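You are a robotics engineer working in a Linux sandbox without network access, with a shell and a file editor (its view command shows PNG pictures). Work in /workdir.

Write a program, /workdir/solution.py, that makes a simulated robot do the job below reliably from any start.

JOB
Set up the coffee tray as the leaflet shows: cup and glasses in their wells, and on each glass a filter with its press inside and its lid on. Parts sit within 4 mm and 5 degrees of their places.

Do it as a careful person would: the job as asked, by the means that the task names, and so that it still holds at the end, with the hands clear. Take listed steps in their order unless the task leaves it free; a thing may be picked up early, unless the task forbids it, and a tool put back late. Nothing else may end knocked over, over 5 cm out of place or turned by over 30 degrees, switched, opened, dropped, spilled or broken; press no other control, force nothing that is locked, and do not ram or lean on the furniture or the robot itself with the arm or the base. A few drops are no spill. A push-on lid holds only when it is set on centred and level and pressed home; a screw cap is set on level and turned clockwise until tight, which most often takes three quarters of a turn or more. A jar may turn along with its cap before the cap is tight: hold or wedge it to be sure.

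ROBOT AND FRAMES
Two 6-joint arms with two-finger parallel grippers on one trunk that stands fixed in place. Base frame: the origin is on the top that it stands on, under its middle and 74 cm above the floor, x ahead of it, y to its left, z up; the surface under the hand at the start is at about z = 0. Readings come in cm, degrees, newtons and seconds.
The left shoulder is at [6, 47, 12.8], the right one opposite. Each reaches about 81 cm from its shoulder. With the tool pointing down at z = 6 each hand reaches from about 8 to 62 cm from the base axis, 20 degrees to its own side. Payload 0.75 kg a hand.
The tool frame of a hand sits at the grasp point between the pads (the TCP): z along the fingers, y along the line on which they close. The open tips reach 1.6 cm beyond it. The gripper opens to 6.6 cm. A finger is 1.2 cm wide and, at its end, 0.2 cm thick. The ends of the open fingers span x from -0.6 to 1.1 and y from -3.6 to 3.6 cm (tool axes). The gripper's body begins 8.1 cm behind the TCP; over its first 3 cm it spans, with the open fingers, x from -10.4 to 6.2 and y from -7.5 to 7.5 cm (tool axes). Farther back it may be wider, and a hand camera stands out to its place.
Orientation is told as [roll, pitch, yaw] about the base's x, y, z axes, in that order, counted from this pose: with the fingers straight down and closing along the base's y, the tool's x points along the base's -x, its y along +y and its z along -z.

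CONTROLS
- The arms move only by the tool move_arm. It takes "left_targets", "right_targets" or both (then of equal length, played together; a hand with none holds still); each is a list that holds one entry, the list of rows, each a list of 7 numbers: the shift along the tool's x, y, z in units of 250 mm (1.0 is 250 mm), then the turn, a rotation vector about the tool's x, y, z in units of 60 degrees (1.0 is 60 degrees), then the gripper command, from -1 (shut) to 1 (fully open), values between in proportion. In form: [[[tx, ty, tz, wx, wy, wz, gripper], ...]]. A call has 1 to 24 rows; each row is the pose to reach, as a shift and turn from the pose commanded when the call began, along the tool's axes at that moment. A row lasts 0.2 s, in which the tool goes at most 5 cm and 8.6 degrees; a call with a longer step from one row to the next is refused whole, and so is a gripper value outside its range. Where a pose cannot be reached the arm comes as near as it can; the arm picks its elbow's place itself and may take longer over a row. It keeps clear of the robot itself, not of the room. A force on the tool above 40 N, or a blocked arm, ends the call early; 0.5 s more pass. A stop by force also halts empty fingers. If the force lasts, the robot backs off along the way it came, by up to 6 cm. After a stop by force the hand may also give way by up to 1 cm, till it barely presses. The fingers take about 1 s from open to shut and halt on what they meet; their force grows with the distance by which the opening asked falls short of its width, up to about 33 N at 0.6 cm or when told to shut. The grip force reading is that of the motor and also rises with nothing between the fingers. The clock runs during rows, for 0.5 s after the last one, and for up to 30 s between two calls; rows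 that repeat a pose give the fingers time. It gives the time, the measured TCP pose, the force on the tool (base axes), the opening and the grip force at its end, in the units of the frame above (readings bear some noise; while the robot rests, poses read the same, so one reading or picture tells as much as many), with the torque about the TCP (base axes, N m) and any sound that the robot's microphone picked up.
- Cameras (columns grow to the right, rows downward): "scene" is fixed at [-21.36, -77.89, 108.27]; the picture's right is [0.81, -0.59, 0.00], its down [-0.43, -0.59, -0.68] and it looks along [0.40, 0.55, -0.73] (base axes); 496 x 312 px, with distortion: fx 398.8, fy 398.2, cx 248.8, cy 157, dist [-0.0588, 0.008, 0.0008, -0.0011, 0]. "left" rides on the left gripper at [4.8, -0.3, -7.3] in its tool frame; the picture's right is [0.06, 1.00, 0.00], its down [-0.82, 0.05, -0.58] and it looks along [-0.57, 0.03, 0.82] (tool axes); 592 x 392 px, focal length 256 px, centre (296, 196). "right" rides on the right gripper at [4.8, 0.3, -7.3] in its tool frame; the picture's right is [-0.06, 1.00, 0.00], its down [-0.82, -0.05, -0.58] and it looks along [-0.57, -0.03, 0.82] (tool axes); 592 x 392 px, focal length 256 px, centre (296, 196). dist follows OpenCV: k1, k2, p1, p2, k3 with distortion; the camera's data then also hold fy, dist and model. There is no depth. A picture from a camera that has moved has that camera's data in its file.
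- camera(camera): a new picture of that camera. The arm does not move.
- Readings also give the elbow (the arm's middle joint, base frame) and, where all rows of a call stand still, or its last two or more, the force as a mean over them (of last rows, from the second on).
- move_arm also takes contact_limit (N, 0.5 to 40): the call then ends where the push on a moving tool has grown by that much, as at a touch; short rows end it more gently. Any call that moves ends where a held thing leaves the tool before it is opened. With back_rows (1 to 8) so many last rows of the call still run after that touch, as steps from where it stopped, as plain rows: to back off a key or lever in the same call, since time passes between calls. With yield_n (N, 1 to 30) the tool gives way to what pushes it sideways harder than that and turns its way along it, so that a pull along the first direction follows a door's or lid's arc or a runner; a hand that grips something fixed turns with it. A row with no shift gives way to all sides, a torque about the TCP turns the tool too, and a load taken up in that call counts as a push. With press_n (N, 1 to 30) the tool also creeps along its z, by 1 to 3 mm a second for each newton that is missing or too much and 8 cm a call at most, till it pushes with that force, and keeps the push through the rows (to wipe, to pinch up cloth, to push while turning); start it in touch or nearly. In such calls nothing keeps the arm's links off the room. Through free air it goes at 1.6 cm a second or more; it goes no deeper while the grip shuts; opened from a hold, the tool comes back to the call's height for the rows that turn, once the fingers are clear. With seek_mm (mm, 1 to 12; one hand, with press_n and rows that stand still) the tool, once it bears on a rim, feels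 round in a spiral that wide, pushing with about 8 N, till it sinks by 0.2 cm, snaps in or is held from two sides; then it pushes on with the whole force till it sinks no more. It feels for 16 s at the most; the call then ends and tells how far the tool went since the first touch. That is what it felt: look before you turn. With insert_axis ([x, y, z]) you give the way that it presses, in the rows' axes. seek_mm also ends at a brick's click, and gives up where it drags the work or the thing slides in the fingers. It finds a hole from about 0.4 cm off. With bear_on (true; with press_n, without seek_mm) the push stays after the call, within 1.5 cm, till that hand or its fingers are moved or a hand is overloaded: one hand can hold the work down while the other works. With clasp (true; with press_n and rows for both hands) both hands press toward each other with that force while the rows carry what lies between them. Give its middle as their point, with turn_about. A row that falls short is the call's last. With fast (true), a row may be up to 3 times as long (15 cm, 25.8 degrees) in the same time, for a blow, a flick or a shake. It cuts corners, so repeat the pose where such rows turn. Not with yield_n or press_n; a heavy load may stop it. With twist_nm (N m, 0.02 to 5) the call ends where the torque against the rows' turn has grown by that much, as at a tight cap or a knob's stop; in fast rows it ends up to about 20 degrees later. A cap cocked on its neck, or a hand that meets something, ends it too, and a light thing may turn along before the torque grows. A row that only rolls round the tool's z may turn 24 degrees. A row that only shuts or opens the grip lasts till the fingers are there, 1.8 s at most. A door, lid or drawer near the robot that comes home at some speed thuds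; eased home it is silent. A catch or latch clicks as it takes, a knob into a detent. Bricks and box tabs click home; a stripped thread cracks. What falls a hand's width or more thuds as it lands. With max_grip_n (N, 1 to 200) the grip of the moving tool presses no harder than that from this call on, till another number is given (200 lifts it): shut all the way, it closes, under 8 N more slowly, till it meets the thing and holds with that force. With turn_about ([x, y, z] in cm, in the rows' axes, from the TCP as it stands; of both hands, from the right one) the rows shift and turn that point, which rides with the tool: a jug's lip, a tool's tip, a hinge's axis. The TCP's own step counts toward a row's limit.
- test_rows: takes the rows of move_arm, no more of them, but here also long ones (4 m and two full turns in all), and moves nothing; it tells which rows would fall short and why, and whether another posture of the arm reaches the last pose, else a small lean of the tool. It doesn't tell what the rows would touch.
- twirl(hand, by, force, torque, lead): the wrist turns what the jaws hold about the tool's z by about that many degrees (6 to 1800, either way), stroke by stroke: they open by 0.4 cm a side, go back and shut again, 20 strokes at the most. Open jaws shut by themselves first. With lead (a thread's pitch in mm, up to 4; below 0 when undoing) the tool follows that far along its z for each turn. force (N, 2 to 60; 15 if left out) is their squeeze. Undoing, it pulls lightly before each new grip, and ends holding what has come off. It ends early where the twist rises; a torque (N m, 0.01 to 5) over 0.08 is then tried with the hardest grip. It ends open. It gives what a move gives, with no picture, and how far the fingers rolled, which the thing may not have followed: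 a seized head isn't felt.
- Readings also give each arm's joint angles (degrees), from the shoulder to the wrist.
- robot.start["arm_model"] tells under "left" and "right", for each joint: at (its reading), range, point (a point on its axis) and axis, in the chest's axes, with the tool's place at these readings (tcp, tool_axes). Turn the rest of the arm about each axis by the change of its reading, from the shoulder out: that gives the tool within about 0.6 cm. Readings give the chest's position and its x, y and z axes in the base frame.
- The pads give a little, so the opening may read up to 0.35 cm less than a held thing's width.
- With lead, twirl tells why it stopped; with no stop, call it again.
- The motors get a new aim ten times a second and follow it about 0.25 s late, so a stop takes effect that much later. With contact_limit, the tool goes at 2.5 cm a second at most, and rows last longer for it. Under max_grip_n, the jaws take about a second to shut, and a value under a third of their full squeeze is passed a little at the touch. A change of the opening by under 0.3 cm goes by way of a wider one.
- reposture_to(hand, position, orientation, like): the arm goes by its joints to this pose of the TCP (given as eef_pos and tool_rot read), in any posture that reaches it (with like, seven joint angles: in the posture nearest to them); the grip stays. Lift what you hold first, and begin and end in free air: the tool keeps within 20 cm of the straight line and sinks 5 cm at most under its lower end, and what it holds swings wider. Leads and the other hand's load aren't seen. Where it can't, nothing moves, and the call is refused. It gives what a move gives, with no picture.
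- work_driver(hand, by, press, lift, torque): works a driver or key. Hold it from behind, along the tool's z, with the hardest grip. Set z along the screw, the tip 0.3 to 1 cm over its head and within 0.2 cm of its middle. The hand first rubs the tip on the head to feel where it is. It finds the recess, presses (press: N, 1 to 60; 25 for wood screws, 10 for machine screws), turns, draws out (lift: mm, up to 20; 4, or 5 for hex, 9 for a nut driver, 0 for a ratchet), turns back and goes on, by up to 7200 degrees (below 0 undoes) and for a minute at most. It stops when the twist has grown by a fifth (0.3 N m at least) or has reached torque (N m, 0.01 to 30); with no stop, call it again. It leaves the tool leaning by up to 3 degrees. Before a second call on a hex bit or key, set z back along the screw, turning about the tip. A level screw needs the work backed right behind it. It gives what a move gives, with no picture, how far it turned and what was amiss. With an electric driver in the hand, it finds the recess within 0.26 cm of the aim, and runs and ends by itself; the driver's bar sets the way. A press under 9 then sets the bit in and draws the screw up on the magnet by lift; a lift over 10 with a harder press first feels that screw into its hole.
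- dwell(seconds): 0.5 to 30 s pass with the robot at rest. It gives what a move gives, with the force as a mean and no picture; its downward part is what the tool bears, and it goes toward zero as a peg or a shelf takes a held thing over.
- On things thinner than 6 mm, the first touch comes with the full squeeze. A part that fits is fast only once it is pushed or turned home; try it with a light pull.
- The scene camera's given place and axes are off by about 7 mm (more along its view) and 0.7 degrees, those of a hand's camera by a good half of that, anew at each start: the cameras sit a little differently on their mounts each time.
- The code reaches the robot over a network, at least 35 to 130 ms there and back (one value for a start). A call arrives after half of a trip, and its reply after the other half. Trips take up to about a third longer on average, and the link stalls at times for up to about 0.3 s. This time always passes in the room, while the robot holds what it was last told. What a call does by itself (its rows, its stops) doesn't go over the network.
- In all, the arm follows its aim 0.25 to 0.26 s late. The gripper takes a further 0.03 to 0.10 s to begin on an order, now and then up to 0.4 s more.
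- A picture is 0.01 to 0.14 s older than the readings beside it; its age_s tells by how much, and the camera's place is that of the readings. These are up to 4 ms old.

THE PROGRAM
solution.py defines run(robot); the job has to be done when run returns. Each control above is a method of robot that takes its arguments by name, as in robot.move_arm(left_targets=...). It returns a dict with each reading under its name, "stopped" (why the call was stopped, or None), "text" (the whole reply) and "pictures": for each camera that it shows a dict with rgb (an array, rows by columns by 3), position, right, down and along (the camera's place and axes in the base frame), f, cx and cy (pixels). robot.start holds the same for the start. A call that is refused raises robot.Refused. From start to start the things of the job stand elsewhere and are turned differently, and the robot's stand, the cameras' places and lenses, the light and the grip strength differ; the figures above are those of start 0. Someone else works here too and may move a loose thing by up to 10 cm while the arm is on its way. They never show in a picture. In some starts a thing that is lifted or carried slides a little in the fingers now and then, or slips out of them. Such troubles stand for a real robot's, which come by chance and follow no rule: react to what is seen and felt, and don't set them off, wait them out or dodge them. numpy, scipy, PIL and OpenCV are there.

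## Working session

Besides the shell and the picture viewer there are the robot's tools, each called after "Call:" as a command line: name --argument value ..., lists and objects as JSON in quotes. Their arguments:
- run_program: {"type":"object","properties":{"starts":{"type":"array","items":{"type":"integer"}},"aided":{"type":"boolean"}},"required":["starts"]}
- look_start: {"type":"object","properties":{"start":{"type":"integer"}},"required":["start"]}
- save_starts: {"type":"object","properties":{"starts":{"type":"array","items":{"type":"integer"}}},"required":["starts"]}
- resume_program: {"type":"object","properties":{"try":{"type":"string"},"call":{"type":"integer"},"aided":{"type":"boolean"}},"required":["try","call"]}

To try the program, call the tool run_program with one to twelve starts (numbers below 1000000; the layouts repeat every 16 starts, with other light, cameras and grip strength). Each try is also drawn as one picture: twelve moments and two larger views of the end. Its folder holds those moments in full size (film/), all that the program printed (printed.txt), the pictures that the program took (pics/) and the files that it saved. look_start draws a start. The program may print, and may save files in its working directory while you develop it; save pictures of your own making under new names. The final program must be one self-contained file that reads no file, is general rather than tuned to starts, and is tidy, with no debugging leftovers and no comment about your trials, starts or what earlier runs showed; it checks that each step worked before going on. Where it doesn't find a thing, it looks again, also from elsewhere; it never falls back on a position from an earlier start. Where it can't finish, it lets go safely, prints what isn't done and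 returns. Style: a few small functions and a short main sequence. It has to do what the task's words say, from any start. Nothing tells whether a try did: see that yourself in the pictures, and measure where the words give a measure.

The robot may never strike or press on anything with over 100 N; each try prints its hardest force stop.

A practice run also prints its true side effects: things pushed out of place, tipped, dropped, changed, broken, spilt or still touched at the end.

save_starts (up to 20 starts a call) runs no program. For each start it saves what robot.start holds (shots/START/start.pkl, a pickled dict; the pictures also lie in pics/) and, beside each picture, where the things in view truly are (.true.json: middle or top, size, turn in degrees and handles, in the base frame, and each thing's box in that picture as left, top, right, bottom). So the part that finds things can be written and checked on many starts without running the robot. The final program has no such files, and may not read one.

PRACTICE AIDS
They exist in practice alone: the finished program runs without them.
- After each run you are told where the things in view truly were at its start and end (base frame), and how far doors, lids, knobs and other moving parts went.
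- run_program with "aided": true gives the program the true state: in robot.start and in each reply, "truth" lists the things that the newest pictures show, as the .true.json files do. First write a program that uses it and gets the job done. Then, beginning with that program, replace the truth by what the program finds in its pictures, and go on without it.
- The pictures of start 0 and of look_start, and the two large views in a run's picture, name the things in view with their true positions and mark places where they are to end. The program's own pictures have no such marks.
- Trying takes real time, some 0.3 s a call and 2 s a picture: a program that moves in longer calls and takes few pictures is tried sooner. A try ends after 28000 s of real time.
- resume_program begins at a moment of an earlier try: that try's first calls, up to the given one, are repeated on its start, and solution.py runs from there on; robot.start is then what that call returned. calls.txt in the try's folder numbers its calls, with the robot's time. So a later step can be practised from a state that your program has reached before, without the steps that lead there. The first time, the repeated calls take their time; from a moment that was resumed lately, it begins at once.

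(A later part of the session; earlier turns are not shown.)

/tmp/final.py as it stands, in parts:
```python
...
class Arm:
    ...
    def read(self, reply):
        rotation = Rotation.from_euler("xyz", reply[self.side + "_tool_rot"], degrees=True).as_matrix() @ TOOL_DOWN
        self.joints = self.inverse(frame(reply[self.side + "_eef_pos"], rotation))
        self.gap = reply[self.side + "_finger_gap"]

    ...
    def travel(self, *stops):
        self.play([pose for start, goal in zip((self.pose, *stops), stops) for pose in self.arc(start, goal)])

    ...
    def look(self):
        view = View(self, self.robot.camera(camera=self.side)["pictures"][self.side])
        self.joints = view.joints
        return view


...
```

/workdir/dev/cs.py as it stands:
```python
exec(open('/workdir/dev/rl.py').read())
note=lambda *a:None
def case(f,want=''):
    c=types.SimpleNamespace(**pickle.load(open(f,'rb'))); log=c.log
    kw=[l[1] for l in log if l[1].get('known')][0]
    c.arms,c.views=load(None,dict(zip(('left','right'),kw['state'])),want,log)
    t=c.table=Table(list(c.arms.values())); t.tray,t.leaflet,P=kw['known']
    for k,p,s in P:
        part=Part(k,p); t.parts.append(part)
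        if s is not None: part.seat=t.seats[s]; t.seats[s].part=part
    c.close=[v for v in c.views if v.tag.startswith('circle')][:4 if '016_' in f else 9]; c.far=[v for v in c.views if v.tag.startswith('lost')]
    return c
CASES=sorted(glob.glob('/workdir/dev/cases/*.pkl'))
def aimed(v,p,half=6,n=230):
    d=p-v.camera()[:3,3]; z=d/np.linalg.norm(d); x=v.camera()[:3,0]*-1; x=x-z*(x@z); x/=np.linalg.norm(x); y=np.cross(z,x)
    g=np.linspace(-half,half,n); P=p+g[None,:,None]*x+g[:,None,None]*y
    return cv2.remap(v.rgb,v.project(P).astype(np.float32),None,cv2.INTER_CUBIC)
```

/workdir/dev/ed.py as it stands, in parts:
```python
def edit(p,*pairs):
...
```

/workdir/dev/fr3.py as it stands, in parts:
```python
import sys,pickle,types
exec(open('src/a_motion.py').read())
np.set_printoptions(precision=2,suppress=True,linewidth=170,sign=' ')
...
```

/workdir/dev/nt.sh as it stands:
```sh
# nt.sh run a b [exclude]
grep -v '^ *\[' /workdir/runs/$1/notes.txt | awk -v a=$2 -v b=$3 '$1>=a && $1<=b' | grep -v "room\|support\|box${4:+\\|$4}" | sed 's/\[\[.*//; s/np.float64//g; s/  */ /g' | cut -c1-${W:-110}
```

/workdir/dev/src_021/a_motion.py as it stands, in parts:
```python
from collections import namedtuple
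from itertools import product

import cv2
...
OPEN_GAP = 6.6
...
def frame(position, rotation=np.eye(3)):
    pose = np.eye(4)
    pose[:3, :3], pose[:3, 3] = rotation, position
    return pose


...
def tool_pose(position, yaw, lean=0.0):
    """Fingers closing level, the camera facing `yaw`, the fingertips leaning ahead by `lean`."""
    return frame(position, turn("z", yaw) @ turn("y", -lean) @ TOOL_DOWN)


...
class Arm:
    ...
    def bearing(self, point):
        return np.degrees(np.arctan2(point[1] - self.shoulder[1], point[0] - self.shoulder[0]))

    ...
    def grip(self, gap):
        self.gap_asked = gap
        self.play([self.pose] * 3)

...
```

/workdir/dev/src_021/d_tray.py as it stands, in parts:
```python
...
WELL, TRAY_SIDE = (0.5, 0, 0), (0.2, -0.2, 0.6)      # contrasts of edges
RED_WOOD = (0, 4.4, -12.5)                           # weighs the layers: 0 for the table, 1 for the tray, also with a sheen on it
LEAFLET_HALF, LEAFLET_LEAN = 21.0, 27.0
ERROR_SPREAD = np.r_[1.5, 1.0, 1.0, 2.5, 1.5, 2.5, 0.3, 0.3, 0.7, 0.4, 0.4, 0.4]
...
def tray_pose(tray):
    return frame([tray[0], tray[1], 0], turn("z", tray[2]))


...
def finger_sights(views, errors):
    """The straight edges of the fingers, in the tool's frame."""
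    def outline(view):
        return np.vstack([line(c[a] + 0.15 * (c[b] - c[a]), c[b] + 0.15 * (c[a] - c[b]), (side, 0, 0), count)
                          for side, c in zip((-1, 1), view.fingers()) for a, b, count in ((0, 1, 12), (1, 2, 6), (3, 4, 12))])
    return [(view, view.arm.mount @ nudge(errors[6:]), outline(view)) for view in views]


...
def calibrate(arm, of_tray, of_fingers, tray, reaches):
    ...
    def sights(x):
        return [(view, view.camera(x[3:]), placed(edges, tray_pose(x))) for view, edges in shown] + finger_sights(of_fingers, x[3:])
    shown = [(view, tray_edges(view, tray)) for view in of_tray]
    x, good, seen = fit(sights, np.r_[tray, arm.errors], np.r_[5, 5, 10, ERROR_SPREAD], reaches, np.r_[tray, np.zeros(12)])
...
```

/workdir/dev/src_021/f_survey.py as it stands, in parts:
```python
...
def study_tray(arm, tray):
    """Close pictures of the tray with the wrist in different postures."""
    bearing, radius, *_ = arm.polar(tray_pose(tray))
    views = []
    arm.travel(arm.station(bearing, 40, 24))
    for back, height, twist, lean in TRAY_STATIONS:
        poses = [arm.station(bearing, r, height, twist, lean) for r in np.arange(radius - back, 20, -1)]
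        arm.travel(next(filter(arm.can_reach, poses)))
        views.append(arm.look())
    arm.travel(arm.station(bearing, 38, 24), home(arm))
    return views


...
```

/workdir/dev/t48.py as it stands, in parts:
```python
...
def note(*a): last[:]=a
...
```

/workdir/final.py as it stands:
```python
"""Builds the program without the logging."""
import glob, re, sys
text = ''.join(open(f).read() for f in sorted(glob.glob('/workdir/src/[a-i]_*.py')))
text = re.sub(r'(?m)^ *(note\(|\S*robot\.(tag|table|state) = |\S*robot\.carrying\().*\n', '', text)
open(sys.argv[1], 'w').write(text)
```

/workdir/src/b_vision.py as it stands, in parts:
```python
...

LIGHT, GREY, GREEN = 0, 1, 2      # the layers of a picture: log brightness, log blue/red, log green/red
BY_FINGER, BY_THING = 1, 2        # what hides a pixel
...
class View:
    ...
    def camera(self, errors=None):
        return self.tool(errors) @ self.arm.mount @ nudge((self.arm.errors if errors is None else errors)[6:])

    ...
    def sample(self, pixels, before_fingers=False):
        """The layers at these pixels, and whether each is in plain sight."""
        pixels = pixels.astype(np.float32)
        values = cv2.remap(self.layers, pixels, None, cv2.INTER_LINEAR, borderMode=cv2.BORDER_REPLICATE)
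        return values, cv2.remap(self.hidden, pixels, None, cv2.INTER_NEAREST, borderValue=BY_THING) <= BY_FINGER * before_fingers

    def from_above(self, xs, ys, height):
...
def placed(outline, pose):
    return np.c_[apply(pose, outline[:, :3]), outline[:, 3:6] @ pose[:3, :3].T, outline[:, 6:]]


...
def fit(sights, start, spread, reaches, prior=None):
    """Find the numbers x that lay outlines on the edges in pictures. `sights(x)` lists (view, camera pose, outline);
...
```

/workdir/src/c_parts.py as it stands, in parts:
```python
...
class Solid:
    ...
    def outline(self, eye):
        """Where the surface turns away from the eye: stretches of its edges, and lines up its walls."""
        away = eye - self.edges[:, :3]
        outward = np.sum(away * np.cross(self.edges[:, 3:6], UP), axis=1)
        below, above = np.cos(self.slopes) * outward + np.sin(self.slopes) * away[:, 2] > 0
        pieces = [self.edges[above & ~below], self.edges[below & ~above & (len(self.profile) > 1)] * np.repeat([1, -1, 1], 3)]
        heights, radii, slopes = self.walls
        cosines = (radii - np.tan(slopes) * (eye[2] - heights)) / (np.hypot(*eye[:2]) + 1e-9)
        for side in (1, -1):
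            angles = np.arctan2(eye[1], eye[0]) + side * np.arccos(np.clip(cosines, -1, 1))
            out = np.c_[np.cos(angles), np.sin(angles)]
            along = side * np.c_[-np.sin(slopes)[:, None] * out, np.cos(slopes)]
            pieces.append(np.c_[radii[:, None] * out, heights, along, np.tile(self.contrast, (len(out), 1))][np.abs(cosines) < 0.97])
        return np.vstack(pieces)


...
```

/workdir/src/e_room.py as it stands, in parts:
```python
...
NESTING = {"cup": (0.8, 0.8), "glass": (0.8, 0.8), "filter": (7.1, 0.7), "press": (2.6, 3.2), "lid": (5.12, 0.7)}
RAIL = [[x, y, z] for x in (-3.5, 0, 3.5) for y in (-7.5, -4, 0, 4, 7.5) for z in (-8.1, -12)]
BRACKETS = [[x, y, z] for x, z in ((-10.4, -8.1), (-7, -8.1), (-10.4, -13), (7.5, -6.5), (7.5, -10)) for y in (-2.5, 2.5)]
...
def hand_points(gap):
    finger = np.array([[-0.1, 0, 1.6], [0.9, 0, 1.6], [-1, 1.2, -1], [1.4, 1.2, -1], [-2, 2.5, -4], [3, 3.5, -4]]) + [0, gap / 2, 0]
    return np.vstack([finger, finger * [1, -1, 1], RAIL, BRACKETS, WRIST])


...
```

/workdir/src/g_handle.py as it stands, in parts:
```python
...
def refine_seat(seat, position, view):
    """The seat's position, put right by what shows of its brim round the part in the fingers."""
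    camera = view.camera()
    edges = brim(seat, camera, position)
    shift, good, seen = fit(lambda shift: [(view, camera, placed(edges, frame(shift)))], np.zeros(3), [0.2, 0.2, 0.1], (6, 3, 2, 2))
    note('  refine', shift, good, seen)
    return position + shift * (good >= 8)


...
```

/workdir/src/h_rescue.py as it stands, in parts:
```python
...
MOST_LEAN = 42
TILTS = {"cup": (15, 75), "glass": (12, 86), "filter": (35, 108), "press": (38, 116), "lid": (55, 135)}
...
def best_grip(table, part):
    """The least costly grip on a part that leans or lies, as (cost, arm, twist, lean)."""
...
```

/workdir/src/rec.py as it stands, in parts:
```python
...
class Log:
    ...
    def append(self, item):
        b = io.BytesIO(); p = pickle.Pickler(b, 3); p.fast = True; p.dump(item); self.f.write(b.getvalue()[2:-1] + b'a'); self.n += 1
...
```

```bash
cd /workdir; cat src/h_rescue.py src/i_main.py src/rec.py
```

```text
# ---------------------------------------------------------------- parts that have fallen

MOST_LEAN = 42
TILTS = {"cup": (15, 75), "glass": (12, 86), "filter": (35, 108), "press": (38, 116), "lid": (55, 135)}
#       up to the first tilt a part falls back onto its foot; at the second it lies at rest


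def circle(table, place):
    """Close pictures of a place from those sides from which nothing hides it."""
    own = [part for part in table.parts if np.hypot(*(part.position - place)[:2]) < 2]

    def will_do(arm, pose):
        ray = np.linspace(place, apply(pose, arm.mount[:3, 3]), 20)[2:]
        return table.room(arm, [pose], hand_points(OPEN_GAP)) > MARGIN and table.gaps(ray, own).min() > 0.8

    def tour(arm):
        stops = []
        for twist, lean in ((-125, 10), (-65, 12), (0, -15), (0, 12), (65, 12), (125, 10)):
            poses = [tool_pose(place, arm.bearing(place) + twist, lean) @ frame([2, 0, -distance]) for distance in (11, 15, 19, 24)]
            stops += [pose for pose in poses if will_do(arm, pose)][:1]
        return stops if len(stops) < 6 else stops[1:-1]
    arm = max(table.arms, key=lambda arm: 30 * min(len(tour(arm)), 4) - np.linalg.norm(place - arm.shoulder))
    views = []
    for pose in tour(arm):
        go(table, arm, pose)
        views.append(arm.look())
    go(table, arm, home(arm))
    return views


def rough_poses(shape, views, place):
    """For many directions of its axis, where near this place the part suits the views best: upright, and the likeliest."""
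    shifts = np.mgrid[-3:3.1:0.5, -3:3.1:0.5, 0:1.7:0.8].reshape(3, -1).T
    guesses = []
    for slant in range(0, 181, 18):
        for yaw in np.linspace(0, 360, int(19 * np.sin(np.radians(slant))) + 1, endpoint=False):
            pose = frame(np.zeros(3), turn("z", yaw) @ turn("y", slant)) @ frame(-shape.height / 2 * UP)
            pose = frame(place - apply(pose, shape.hull)[:, 2].min() * UP) @ pose
            scores = sum(shape.clearness(view, pose, 4, view.project(place + shifts) - view.project(place)) for view in views)
            guesses.append((scores.max(), frame(shifts[scores.argmax()]) @ pose))
    return [pose for _, pose in guesses[:1] + sorted(guesses[1:], key=lambda guess: -guess[0])[:9]]


def size_up(table, kind, views, place):
    """The pose of the part near this place, however it lies; None if the views show none."""
    shape = SHAPES[kind]

    def rests(pose):
        hull = apply(pose, shape.hull)
        on_tray = np.all(np.abs(apply(np.linalg.inv(tray_pose(table.tray)), hull)[:, :2]) < TRAY_HALF - 0.7, axis=1)
        steady = hull[:, 2].min() < 0.7 and np.abs(tilt(pose) - [0, TILTS[kind][1], 180]).min() < 15
        return np.min(hull[:, 2] - 0.7 * on_tray) > -0.7 and (steady or table.gaps(hull).min() < 0.7)
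    guesses = [frame(place)] + rough_poses(shape, views, place)
    poses = [shape.fit(views, pose, [0.5, 0.5, 0.5, 10, 10], (9, 7, 5, 4, 3)) for pose in guesses]
    plainness, pose = max(((rests(pose) * shape.plainness(views, pose), pose) for pose in poses), key=lambda guess: guess[0])
    note('  size', place, plainness, pose[:3, 3], tilt(pose), pose)
    return pose if plainness > 0.42 else None


def odd_places(table, shape, views):
    """Places where the views show something of this size that is no wood and no known thing, the plainest first."""
    xs, ys = np.arange(0, 72, 0.5), np.arange(-62, 62, 0.5)
    places = np.dstack([*np.meshgrid(xs, ys), np.zeros((len(ys), len(xs)))])
    hide(views, table.parts)
    pale = np.nan_to_num(shade_map(views, xs, ys, 2.5, lambda colour: colour[..., GREY] / 0.2 - 0.3))
    pale *= table.gaps(places.reshape(-1, 3) + 5.5 * UP, table.parts).reshape(pale.shape) > 3.8
    score = cv2.GaussianBlur(pale, (0, 0), 1.1 * shape.radius) - 1.6 * cv2.GaussianBlur(pale, (0, 0), 14)
    score /= 1 + np.sum((places[..., :2] - table.tray[:2]) ** 2, axis=2) / 40 ** 2
    peaks = (score >= cv2.dilate(score, np.ones((17, 17)))) & (score > 0.04)
    return list(places[peaks][np.argsort(-score[peaks])][:4])


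def resting_pose(arm, spot, twist, lean):
    """The pose of the hand in which what it holds just touches the table at this spot."""
    hand = tool_pose(spot, arm.bearing(spot) + twist, lean)
    hull = apply(hand @ arm.held, arm.load.shape.hull)
    return frame(spot - [*hull[:, :2].mean(axis=0), hull[:, 2].min()]) @ hand


def put_down(table, arm):
    """Put what the hand holds on a free spot of the table: on its foot if the hand can turn it that far, else
    on its side and crosswise, where it can be gripped better."""
    arm.robot.tag = 'putting ' + arm.load.kind
    pin_load(arm)
    part, upright, (rights, rests) = arm.load, upright_lean(arm.held), TILTS[arm.load.kind]
    part.position, stands = (arm.pose @ arm.held)[:3, 3], abs(upright) < MOST_LEAN + rights and not pinched(arm.held)
    lean = np.clip(upright if stands else upright - np.sign(upright) * rests, -MOST_LEAN, MOST_LEAN)
    best = (-np.inf,)
    for spot, twist in product(table.free_spots(part), (0, 45, -45, 90, -90, 120, -120) if stands else (90, -90)):
        goal = resting_pose(arm, spot, twist, lean)
        room = table.room(arm, [goal, lifted(goal, 8)], hand_points(OPEN_GAP), [part])
        if room > best[0]:
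            room = min(room, table.route(arm, arm.pose, lifted(goal, 3), outer_points(arm), [part])[1])
            best = max(best, (room, spot, twist), key=lambda way: way[0])
        if best[0] > 1.2:
            break
    note('put down', part.kind, upright, lean, best)
    go(table, arm, lifted(resting_pose(arm, *best[1:], lean), 3))
    pin_load(arm)
    goal = resting_pose(arm, *best[1:], lean)
    arm.swoop(lifted(goal, 0.8))
    arm.rise((goal - arm.pose)[2, 3], pace=0.3)
    let_go(arm)
    table.parts.remove(part)
    table.parts.append(Part(part.kind, best[1]))


def best_grip(table, part):
    """The least costly grip on a part that leans or lies, as (cost, arm, twist, lean)."""
    azimuth, ways = np.degrees(np.arctan2(part.rotation[1, 2], part.rotation[0, 2])), [(np.inf, None, 0, 0)]
    steepest = 45 if part.width < 2 else 115 if 2 * part.shape.radius > OPEN_GAP else 180
    for arm, yaw, lean in product(table.arms, azimuth + np.arange(0, 360, 15), range(-MOST_LEAN, MOST_LEAN + 1, 7)):
        twist = wrap(yaw - arm.bearing(part.position))
        held = np.linalg.inv(grasp_pose(arm, part, part.position, twist, lean)) @ part.pose
        upright, by_edge = abs(upright_lean(held)), part.handle[:2].any()
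        if pinched(held) if by_edge else abs(held[1, 2]) < 0.08 and upright < steepest:
            cost = crowding(table, arm, part, part.position, twist, lean) + (lean / 60) ** 2 + (twist / 120) ** 2
            cost += -10 * abs(held[1, 2]) if by_edge else (upright / 40) ** 2 + 20 * (upright > MOST_LEAN + TILTS[part.kind][0] - 2)
            ways.append((cost + table.failures.count((part.kind, arm, lean)), arm, twist, lean))
    return min(ways, key=lambda way: way[0])


def stand_up(table, part):
    """Grip a part that leans or lies across its axis, from the side of its top, and put it down anew. Where there is
    no room for that, it is taken into the open by its edge."""
    cost, arm, twist, lean = best_grip(table, part)
    if arm is None and part.kind in PINCHES and 60 < tilt(part.pose) < 150:
        part.grip_by_edge()
        cost, arm, twist, lean = best_grip(table, part)
    if arm is None:
        raise Setback(f"the {part.kind} has fallen where it cannot be gripped")
    note('stand up', part.kind, tilt(part.pose), arm.side, twist, lean, cost)
    table.failures.append((part.kind, arm, lean))
    pick(table, arm, part, twist, lean)
    put_down(table, arm)
    withdraw(table)


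def withdraw(table):
    """Empty the hands and bring them home."""
    for arm in table.arms:
        if arm.load:
            put_down(table, arm)
        if np.linalg.norm((arm.pose - home(arm))[:3, 3]) > 4:
            arm.grip(max(arm.gap_asked, min(arm.gap + 1.0, OPEN_GAP)))
            if arm.can_reach(lifted(arm.pose, 4)):
                arm.rise(4)
            arm.gap_asked = OPEN_GAP
            go(table, arm, home(arm))


def look_over(table, place):
    """Close views of a place; where that is on the tray, they also tell where the tray is."""
    table.arms[0].robot.tag = 'circle'
    views = circle(table, place + 2.5 * UP)
    if views and np.hypot(*(place - table.tray)[:2]) < TRAY_HALF[0]:
        hide(views, table.parts)
        tray, good, seen = fit_tray(views, table.tray, [1, 1, 2, 0.2])
        table.put_tray(tray[:3] if good > 0.4 * seen else table.tray)
    for view in views:
        view.hide_fingers()
    hide(views, [part for part in table.parts if np.hypot(*(part.position - place)[:2]) > 2])
    return views


def examine(table, kind, place, expected=None, regrips=3):
    """Look closely for a part of this kind at a place. It may have dropped into a seat, or need standing up."""
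    views, cup = look_over(table, place), table.seats[0].part
    if not views:
        return
    if cup and any(cup.shape.coloured(view, cup.pose) for view in views):
        hide(views, [cup])          # its tea shows, so nothing lies on it
    if expected:
        table.parts.remove(expected)
    for seat in table.open_seats():
        position = table.place_of(seat)
        near = seat.kind == kind and np.hypot(*(position - place)[:2]) < 4
        if near and sits(kind, position, views, 0.6 if kind == "press" else 0.35):
            seat.part = Part(kind, position)
            seat.part.seat = seat
            return table.parts.append(seat.part)
    pose = size_up(table, kind, views, place)
    if pose is not None and tilt(pose) < 4:
        table.parts.append(Part(kind, pose[:3, 3]))
    elif pose is not None and regrips:
        table.parts.append(Part(kind, pose[:3, 3], pose[:3, :3]))
        stand_up(table, table.parts[-1])
        examine(table, kind, table.parts[-1].position, table.parts[-1], regrips - 1)


def recover(table, shift):
    """After a setback: look the table over again, and find the parts whose turn it is, wherever they have got to."""
    withdraw(table)
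    table.arms[0].robot.tag = 'again'
    views, seats = look_again(table, shift), table.open_seats()
    if not seats:
        return
    kind, cup = seats[0].kind, table.seats[0].part
    places = [table.place_of(seat) for seat in seats] + ([cup.position + 3 * UP] if cup else [])
    places += odd_places(table, SHAPES[kind], views)
    for part in table.loose(kind):
        examine(table, kind, part.position, part)
    for place in sorted(places, key=lambda place: sum(np.linalg.norm(place - other) < 3 for other in table.searched)):
        known = [part for part in table.parts if part.kind == kind]
        if len(known) < COUNTS[kind] and all(np.hypot(*(part.position - place)[:2]) > 3 for part in known):
            table.searched.append(place)
            examine(table, kind, place)


# ---------------------------------------------------------------- the job

def choose(table):
    """The part to move next and its seat, paired so that all of its kind get there most easily."""
    seats = table.open_seats()
    parts = table.loose(seats[0].kind)
    if len(parts) < len(seats):
        raise Setback(f"a {seats[0].kind} was not found")
    order = min(parts, parts[::-1], key=lambda order: sum(min(plan_move(table, *pair).cost, 30) for pair in zip(order, seats)))
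    return order[0], seats[0]


def move_next(table):
    part, seat = choose(table)
    stop = next_stop(table, part, seat)
    plan = plan_move(table, part, stop)
    if plan.arm is None:
        raise Setback(f"the {part.kind} is out of reach")
    note(part.kind, plan.arm.side, plan.lean, plan.first_twist, plan.last_twist, plan.cost, stop.spot)
    for arm in table.arms:
        if arm is not plan.arm and np.linalg.norm((arm.pose - home(arm))[:3, 3]) > 4:
            go(table, arm, home(arm))
    try:
        pick(table, plan.arm, part, plan.first_twist, plan.lean)
        plan.arm.robot.carrying(part)
        place(table, plan.arm, stop, plan.last_twist)
    except Setback:
        table.failures.append((part.kind, plan.arm, plan.lean))
        raise


def check_tray(table):
    """See that the cup and the lids, and so all under them, are still in their places."""
    for seat in table.seats:
        if seat.kind in ("cup", "lid"):
            views = look_over(table, table.place_of(seat))
            if views and not sits(seat.kind, table.place_of(seat), views, 1.0):
                table.doubt(seat)
                raise Setback(f"the {seat.kind} is no longer in its place")


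def give_up(table):
    """Let go as safely as can be, and tell what is not done."""
    for _ in range(3 if table.leaflet is not None else 0):
        try:
            withdraw(table)
        except Setback as setback:
            print(setback)
    for arm in table.arms:
        if arm.load:
            arm.load = None
            arm.grip(OPEN_GAP)
    print("Not in place:", ", ".join(seat.kind for seat in table.seats if not seat.part) or "none, but the last check failed")


def run(robot):
    table = Table([Arm(robot, side) for side in ("left", "right")])
    robot.table = table
    for shift in (0, 10, -10) * 5:
        try:
            if table.leaflet is None:
                first_look(table, shift)
                robot.state = [arm.errors for arm in table.arms]
            else:
                recover(table, shift)
            while table.open_seats():
                move_next(table)
            withdraw(table)
            check_tray(table)
            note('DONE')
            return print("The tray is set.")
        except Setback as setback:
            note('SETBACK', setback)
            print(setback)
    give_up(table)


import pickle, traceback
import io
class Log:
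    def __init__(self): self.f = open('log.pkl', 'wb'); self.f.write(b'\x80\x03]'); self.n = 0
    def __len__(self): return self.n
    def append(self, item):
        b = io.BytesIO(); p = pickle.Pickler(b, 3); p.fast = True; p.dump(item); self.f.write(b.getvalue()[2:-1] + b'a'); self.n += 1
class Recorder:
    def __init__(self, robot):
        self._r = robot; self.start = robot.start; self.Refused = robot.Refused; self.log = Log(); self.log.append(('start', {}, robot.start)); self.tag = 'survey'; self.state = None
        self.truth = robot.start.get('truth'); self.drop = None; self.table = None; self.dropped = []
    def __getattr__(self, name):
        f = getattr(self._r, name)
        def call(**kw):
            if name == 'move_arm' and self.drop is not None:
                for row in list(kw.values())[0][0]:
                    self.drop[0] -= 1
                    if -4 < self.drop[0] <= 0: row[6] = min(1, 2 * (self.drop[1] + 0.7) / 6.6 - 1)
                if self.drop[0] <= -3: self.drop = None
            o = f(**kw); t = self.table
            known = t and name == 'camera' and t.tray is not None and (t.tray.copy(), t.leaflet, [(p.kind, p.position.copy(), p.seat and t.seats.index(p.seat)) for p in t.parts])
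            self.log.append((name, dict(kw, tag=self.tag, state=self.state, known=known), o)); self.truth = o.get('truth', self.truth); return o
        return call
    chance = 0.0; kinds = ('cup', 'glass', 'filter', 'press', 'lid'); span = (3, 36)
    def carrying(self, part):
        rng = np.random.default_rng([len(self.log), int(1000 * abs(self.start['left_eef_pos'][0]))])
        self.drop = None
        if part.kind in self.kinds and self.dropped.count(part.kind) < 1 and rng.random() < self.chance:
            self.dropped.append(part.kind); self.drop = [int(rng.uniform(*self.span)), part.width]; note('drop', self.drop)
    def dump(self):
        self.log.f.write(b'.'); self.log.f.close()
NOTES = []
def note(*a): NOTES.append('%d ' % len(REC.log) + ' '.join(str(np.round(x, 2) if isinstance(x, (float, np.ndarray)) else x) for x in a))
body = run
def run(robot):
    global REC
    np.set_printoptions(suppress=True, linewidth=200)
    REC = robot = Recorder(robot)
    try: body(robot)
    except Exception: note(traceback.format_exc()); print(traceback.format_exc()[-300:])
    finally: robot.dump(); open('notes.txt', 'w').write('\n'.join(NOTES))
RELAY = False
plain_next_stop = next_stop
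RELAYED = []
def next_stop(table, part, seat):
    if not RELAY or part.kind in RELAYED:
        return plain_next_stop(table, part, seat)
    RELAYED.append(part.kind)
    best = (np.inf, seat)
    for spot in table.free_spots(part)[::3]:
        if np.linalg.norm(spot - part.position) < 12: continue
        stop = Seat(part.kind, spot=spot)
        cost = plan_move(table, part, stop).cost + plan_move(table, Part(part.kind, spot), seat).cost + 3
        best = min(best, (cost, stop), key=lambda way: way[0])
    return best[1]
```

```bash
cd /workdir; cat dev/t48.py; cat dev/ed.py; ls runs | tail -30; df -h . | tail -1; free -m
```

```text
# the final check under variants of the tray fit
exec(open('/workdir/dev/cs.py').read())
res={}; last=[]
def note(*a): last[:]=a
runs=[r for p in sys.argv[1:] for r in sorted(glob.glob('runs/%s*/notes.txt'%p))]
for f in runs:
    run=f[:-10]; L=[l for l in open(f).read().split('\n')]
    ends=[k for k,l in enumerate(L) if 'DONE' in l or 'no longer' in l]
    if not ends: continue
    S=[l for l in L[:ends[0]] if 'sits' in l]; k0=max(k for k,l in enumerate(S) if 'sits cup' in l); S=S[k0:]
    log=pickle.load(open(run+'/log.pkl','rb')); st=[l[1]['state'] for l in log if l[1].get('state') is not None][-1]
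    i0=int(S[0].split()[0])-1
    while log[i0][1].get('tag')=='circle': i0-=1
    kw=[l[1] for l in log[i0:] if l[1].get('known')][0]; out=''
    for l,si in zip(S,(0,7,8)):
        n=int(l.split()[0]); arms,views=load(None,dict(zip(('left','right'),st)),'circle',[log[0]]+log[i0:n]); i0=n-1
        if not views: continue
        for var in 'b':
            t=Table(list(arms.values())); t.tray,t.leaflet,P=kw['known']
            for k,p,s in P:
                part=Part(k,p); t.parts.append(part); part.seat=t.seats[s]; t.seats[s].part=part
            seat=t.seats[si]; place=t.place_of(seat); share=0
            for v in views: v.hide_fingers()
            if var in 'bc': hide(views,t.parts)
            if var!='d':
                tr,good,seen=fit_tray(views,t.tray,[1,1,2,.2],place*[1,1,0] if var=='c' else None); t.put_tray(tr[:3]); share=good/max(seen,1)
            for v in views: v.hide_fingers()
            hide(views,[p for p in t.parts if np.hypot(*(p.position-place)[:2])>2])
            sits(seat.kind,t.place_of(seat),views,1); last[4]<.55 and print(run,n,seat.kind,len(views),last[2:],[round(SEATED[seat.kind].clearness(v,SEATED[seat.kind].fit([v],seat.part.pose,[.3]*3,(6,4,2))),2) for v in views]); res.setdefault(var,[]).append([np.hypot(*last[2][:2]),abs(last[2][2]),last[3],last[4],share])
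    del log
for v,r in res.items():
    r=np.array(r); print(v,len(r),'off',np.percentile(r[:,0],[50,90,97,100]),'z',r[:,1].max().round(2),'tilt',r[:,2].max().round(1),'plain',np.sort(r[:,3])[:4],'share',np.percentile(r[:,4],[0,10,50]))
def edit(p,*pairs):
    s=open(p).read()
    for a,b in pairs:
        if isinstance(a,tuple):
            i=s.index(a[0]); j=s.index(a[1],i) if a[1] else len(s); s=s[:i]+b+s[j:]
        else:
            assert s.count(a)==1,(p,a,s.count(a)); s=s.replace(a,b)
    open(p,'w').write(s)
025_start54
025_start55
025_start57
025_start58
025_start59
025_start60
026_start61
026_start62
026_start63
026_start64
026_start65
026_start66
026_start67
026_start68
026_start69
026_start70
026_start71
026_start72
027_start61
027_start64
027_start67
027_start73
027_start74
027_start75
027_start76
027_start77
027_start78
027_start79
027_start80
027_start81
/dev/vda        252G   28G   54G  34% /
               total        used        free      shared  buff/cache   available
Mem:            3984         373         765          13        3106        3610
Swap:              0           0           0
```

```bash
cd /workdir; W=160 sh dev/nt.sh 027_start78 340 400; W=160 sh dev/nt.sh 020_start46 320 400
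```

```text
342 held [ 0.01 0.01 -0.02 0.18 0.09 -0. ] 0.72 1.34
344 held [ 0.01 0. -0.01 0.12 0.08 -0. ] 0.65 1.34
344 refine [-0.08 -0.1 0. ] 34 34
344 over 0 [ 0.13 0.08 -0.16]
346 held [-0. -0. 0.01 0.05 0.04 0. ] 0.67 1.34
346 refine [-0.1 -0.09 0. ] 34 35
346 over 1 [-0.02 -0. 0.1 ]
348 held [ 0. 0. -0. 0.04 -0.04 -0. ] 0.6 1.34
348 down [ 0.02 -0.04 -0.15] 0.3
352 sits lid [-0. -0.05 -0.22] 0.3 0.76
364 sits cup [0.08 0.02 0.09] 0.62 0.92
373 sits lid [ 0. -0.1 -0.02] 0.32 0.58
373 DONE
320 held [-0. 0. 0. -0. -0. 0.] 0.54 1.37
320 refine [-0.06 -0.1 -0. ] 33 33
320 over 1 [ 0.02 0.05 -0.03]
322 held [-0. -0. 0. -0.01 0. 0. ] 0.53 1.37
322 refine [-0.05 -0.07 -0. ] 32 33
322 over 2 [-0.01 -0.02 -0.06]
324 held [ 0.01 -0. -0.01 -0.02 -0.02 0. ] 0.49 1.37
324 down [ 0.02 -0.05 0.03] 0.08
328 sits lid [ 0.05 -0.03 -0.22] 0.51 0.68
340 sits cup [ 0.11 -0.07 0.14] 0.51 0.9
349 sits lid [-0. -0.14 0.02] 0.55 0.75
349 DONE
```

```bash
cd /workdir; python3 - <<'E'
exec(open('dev/ed.py').read())
edit('src/f_survey.py',("""        arm.travel(next(filter(arm.can_reach, poses)))
        views.append(arm.look())
""","""        arm.travel(next(filter(arm.can_reach, poses), arm.pose))
        views.append(arm.look())
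"""))
edit('src/h_rescue.py',("""    cost, arm, twist, lean = best_grip(table, part)
    if arm is None and""","""    arm, twist, lean = best_grip(table, part)
    if arm is None and"""),("""        cost, arm, twist, lean = best_grip(table, part)
""","""        arm, twist, lean = best_grip(table, part)
"""),("""arm.side, twist, lean, cost)""","""arm.side, twist, lean)"""),
("""    return min(ways, key=lambda way: way[0])

""","""    return min(ways, key=lambda way: way[0])[1:]

"""),("as (cost, arm, twist, lean)","as (arm, twist, lean)"))
E
python3 final.py /tmp/final.py; wc /tmp/final.py; python3 -m pyflakes /tmp/final.py 2>&1 | head; grep -n "note\|\.tag\|carrying\|truth\|pickle\|open(" /tmp/final.py; awk '{ if (length($0)>130) c++ } END {print c" long lines"}' /tmp/final.py; python3 - <<'E'
import ast,re,collections
src=open('/tmp/final.py').read(); t=ast.parse(src)
names=collections.Counter(re.findall(r'[A-Za-z_]\w*',src))
for n in ast.walk(t):
    if isinstance(n,(ast.FunctionDef,ast.ClassDef)) and names[n.name]<2: print('unused def',n.name)
    if isinstance(n,ast.FunctionDef):
        st={x.id for x in ast.walk(n) if isinstance(x,ast.Name) and isinstance(x.ctx,ast.Store)}|{a.arg for a in n.args.args}
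        ld={x.id for x in ast.walk(n) if isinstance(x,ast.Name) and isinstance(x.ctx,ast.Load)}
        if st-ld-{'_','self'}: print(n.name,st-ld)
for n in t.body:
    if isinstance(n,ast.Assign):
        for x in ast.walk(n.targets[0]):
            if isinstance(x,ast.Name) and names[x.id]<2: print('unused const',x.id)
for a in set(re.findall(r'self\.(\w+)',src)):
    if len(re.findall(r'\.'+a+r'\b',src))<2 and names[a]<2: print('attr',a)
print(sum(isinstance(n,ast.FunctionDef) for n in ast.walk(t)),'functions; longest',sorted(((n.end_lineno-n.lineno+1,n.name) for n in ast.walk(t) if isinstance(n,ast.FunctionDef)),reverse=True)[:8])
E
```

```text
 1410  8812 70511 /tmp/final.py
python3.13: No module named pyflakes
6 long lines
refine_seat {'seen'}
unused def run
in_front {'way', 'self'}
unused const GREEN
152 functions; longest [(29, 'pick'), (27, 'lower'), (24, 'put_down'), (23, 'examine'), (21, 'play'), (21, 'fit'), (21, 'circle'), (20, 'set_up_arm')]
```

```bash
cd /workdir; python3 - <<'E'
exec(open('dev/ed.py').read())
edit('src/g_handle.py',("shift, good, seen = fit(lambda shift","shift, good, _ = fit(lambda shift"),("note('  refine', shift, good, seen)","note('  refine', shift, good)"))
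edit('src/b_vision.py',("LIGHT, GREY, GREEN = 0, 1, 2      # the layers of a picture: log brightness, log blue/red, log green/red","LIGHT, GREY = 0, 1                # of a picture's three layers: log brightness, log blue/red, log green/red"))
E
grep -n "GREEN" src/*.py; awk '{ if (length($0)>128) print FILENAME": "FNR": "length($0) }' src/[a-i]*.py
```

```text
src/b_vision.py: 57: 130
src/c_parts.py: 35: 133
src/d_tray.py: 8: 130
src/d_tray.py: 111: 132
src/e_room.py: 14: 132
src/g_handle.py: 53: 129
src/h_rescue.py: 21: 132
src/h_rescue.py: 120: 132
```

```bash
cd /workdir; python3 - <<'E'
exec(open('dev/ed.py').read())
edit('src/a_motion.py',("from collections import namedtuple\n","from collections import namedtuple\nfrom contextlib import suppress\n"))
edit('src/i_main.py',("""            arm.load = None
            arm.grip(OPEN_GAP)
""","""            arm.load = None
            with suppress(Setback):
                arm.grip(OPEN_GAP)
"""))
edit('src/b_vision.py',("""        return values, cv2.remap(self.hidden, pixels, None, cv2.INTER_NEAREST, borderValue=BY_THING) <= BY_FINGER * before_fingers
""","""        hidden = cv2.remap(self.hidden, pixels, None, cv2.INTER_NEAREST, borderValue=BY_THING)
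        return values, hidden <= BY_FINGER * before_fingers
"""))
edit('src/c_parts.py',("""            pieces.append(np.c_[radii[:, None] * out, heights, along, np.tile(self.contrast, (len(out), 1))][np.abs(cosines) < 0.97])
""","""            wall = np.c_[radii[:, None] * out, heights, along, np.tile(self.contrast, (len(out), 1))]
            pieces.append(wall[np.abs(cosines) < 0.97])
"""))
edit('src/d_tray.py',("""RED_WOOD = (0, 4.4, -12.5)                           # weighs the layers: 0 for the table, 1 for the tray, also with a sheen on it
""","""RED_WOOD = (0, 4.4, -12.5)                           # weighs the layers: 0 for the table, 1 for the tray
"""),("""        return [(view, view.camera(x[3:]), placed(edges, tray_pose(x))) for view, edges in shown] + finger_sights(of_fingers, x[3:])
""","""        on_tray = [(view, view.camera(x[3:]), placed(edges, tray_pose(x))) for view, edges in shown]
        return on_tray + finger_sights(of_fingers, x[3:])
"""))
edit('src/e_room.py',("""    finger = np.array([[-0.1, 0, 1.6], [0.9, 0, 1.6], [-1, 1.2, -1], [1.4, 1.2, -1], [-2, 2.5, -4], [3, 3.5, -4]]) + [0, gap / 2, 0]
""","""    finger = np.add(FINGER_SKIN, [0, gap / 2, 0])
"""),("RAIL = [[x, y, z]","FINGER_SKIN = [[-0.1, 0, 1.6], [0.9, 0, 1.6], [-1, 1.2, -1], [1.4, 1.2, -1], [-2, 2.5, -4], [3, 3.5, -4]]\nRAIL = [[x, y, z]"))
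edit('src/g_handle.py',("""    shift, good, _ = fit(lambda shift: [(view, camera, placed(edges, frame(shift)))], np.zeros(3), [0.2, 0.2, 0.1], (6, 3, 2, 2))
""","""    shift, good, _ = fit(lambda x: [(view, camera, placed(edges, frame(x)))], np.zeros(3), [0.2, 0.2, 0.1], (6, 3, 2, 2))
"""))
edit('src/h_rescue.py',("""            poses = [tool_pose(place, arm.bearing(place) + twist, lean) @ frame([2, 0, -distance]) for distance in (11, 15, 19, 24)]
""","""            facing = tool_pose(place, arm.bearing(place) + twist, lean)
            poses = [facing @ frame([2, 0, -distance]) for distance in (11, 15, 19, 24)]
"""),("""            cost += -10 * abs(held[1, 2]) if by_edge else (upright / 40) ** 2 + 20 * (upright > MOST_LEAN + TILTS[part.kind][0] - 2)
""","""            stays_down = upright > MOST_LEAN + TILTS[part.kind][0] - 2
            cost += -10 * abs(held[1, 2]) if by_edge else (upright / 40) ** 2 + 20 * stays_down
"""))
E
python3 final.py /workdir/solution.py; python3 -c "import solution; print('ok')"; cp solution.py dev/final_v1.py; rm -rf __pycache__
```

```text
ok
```

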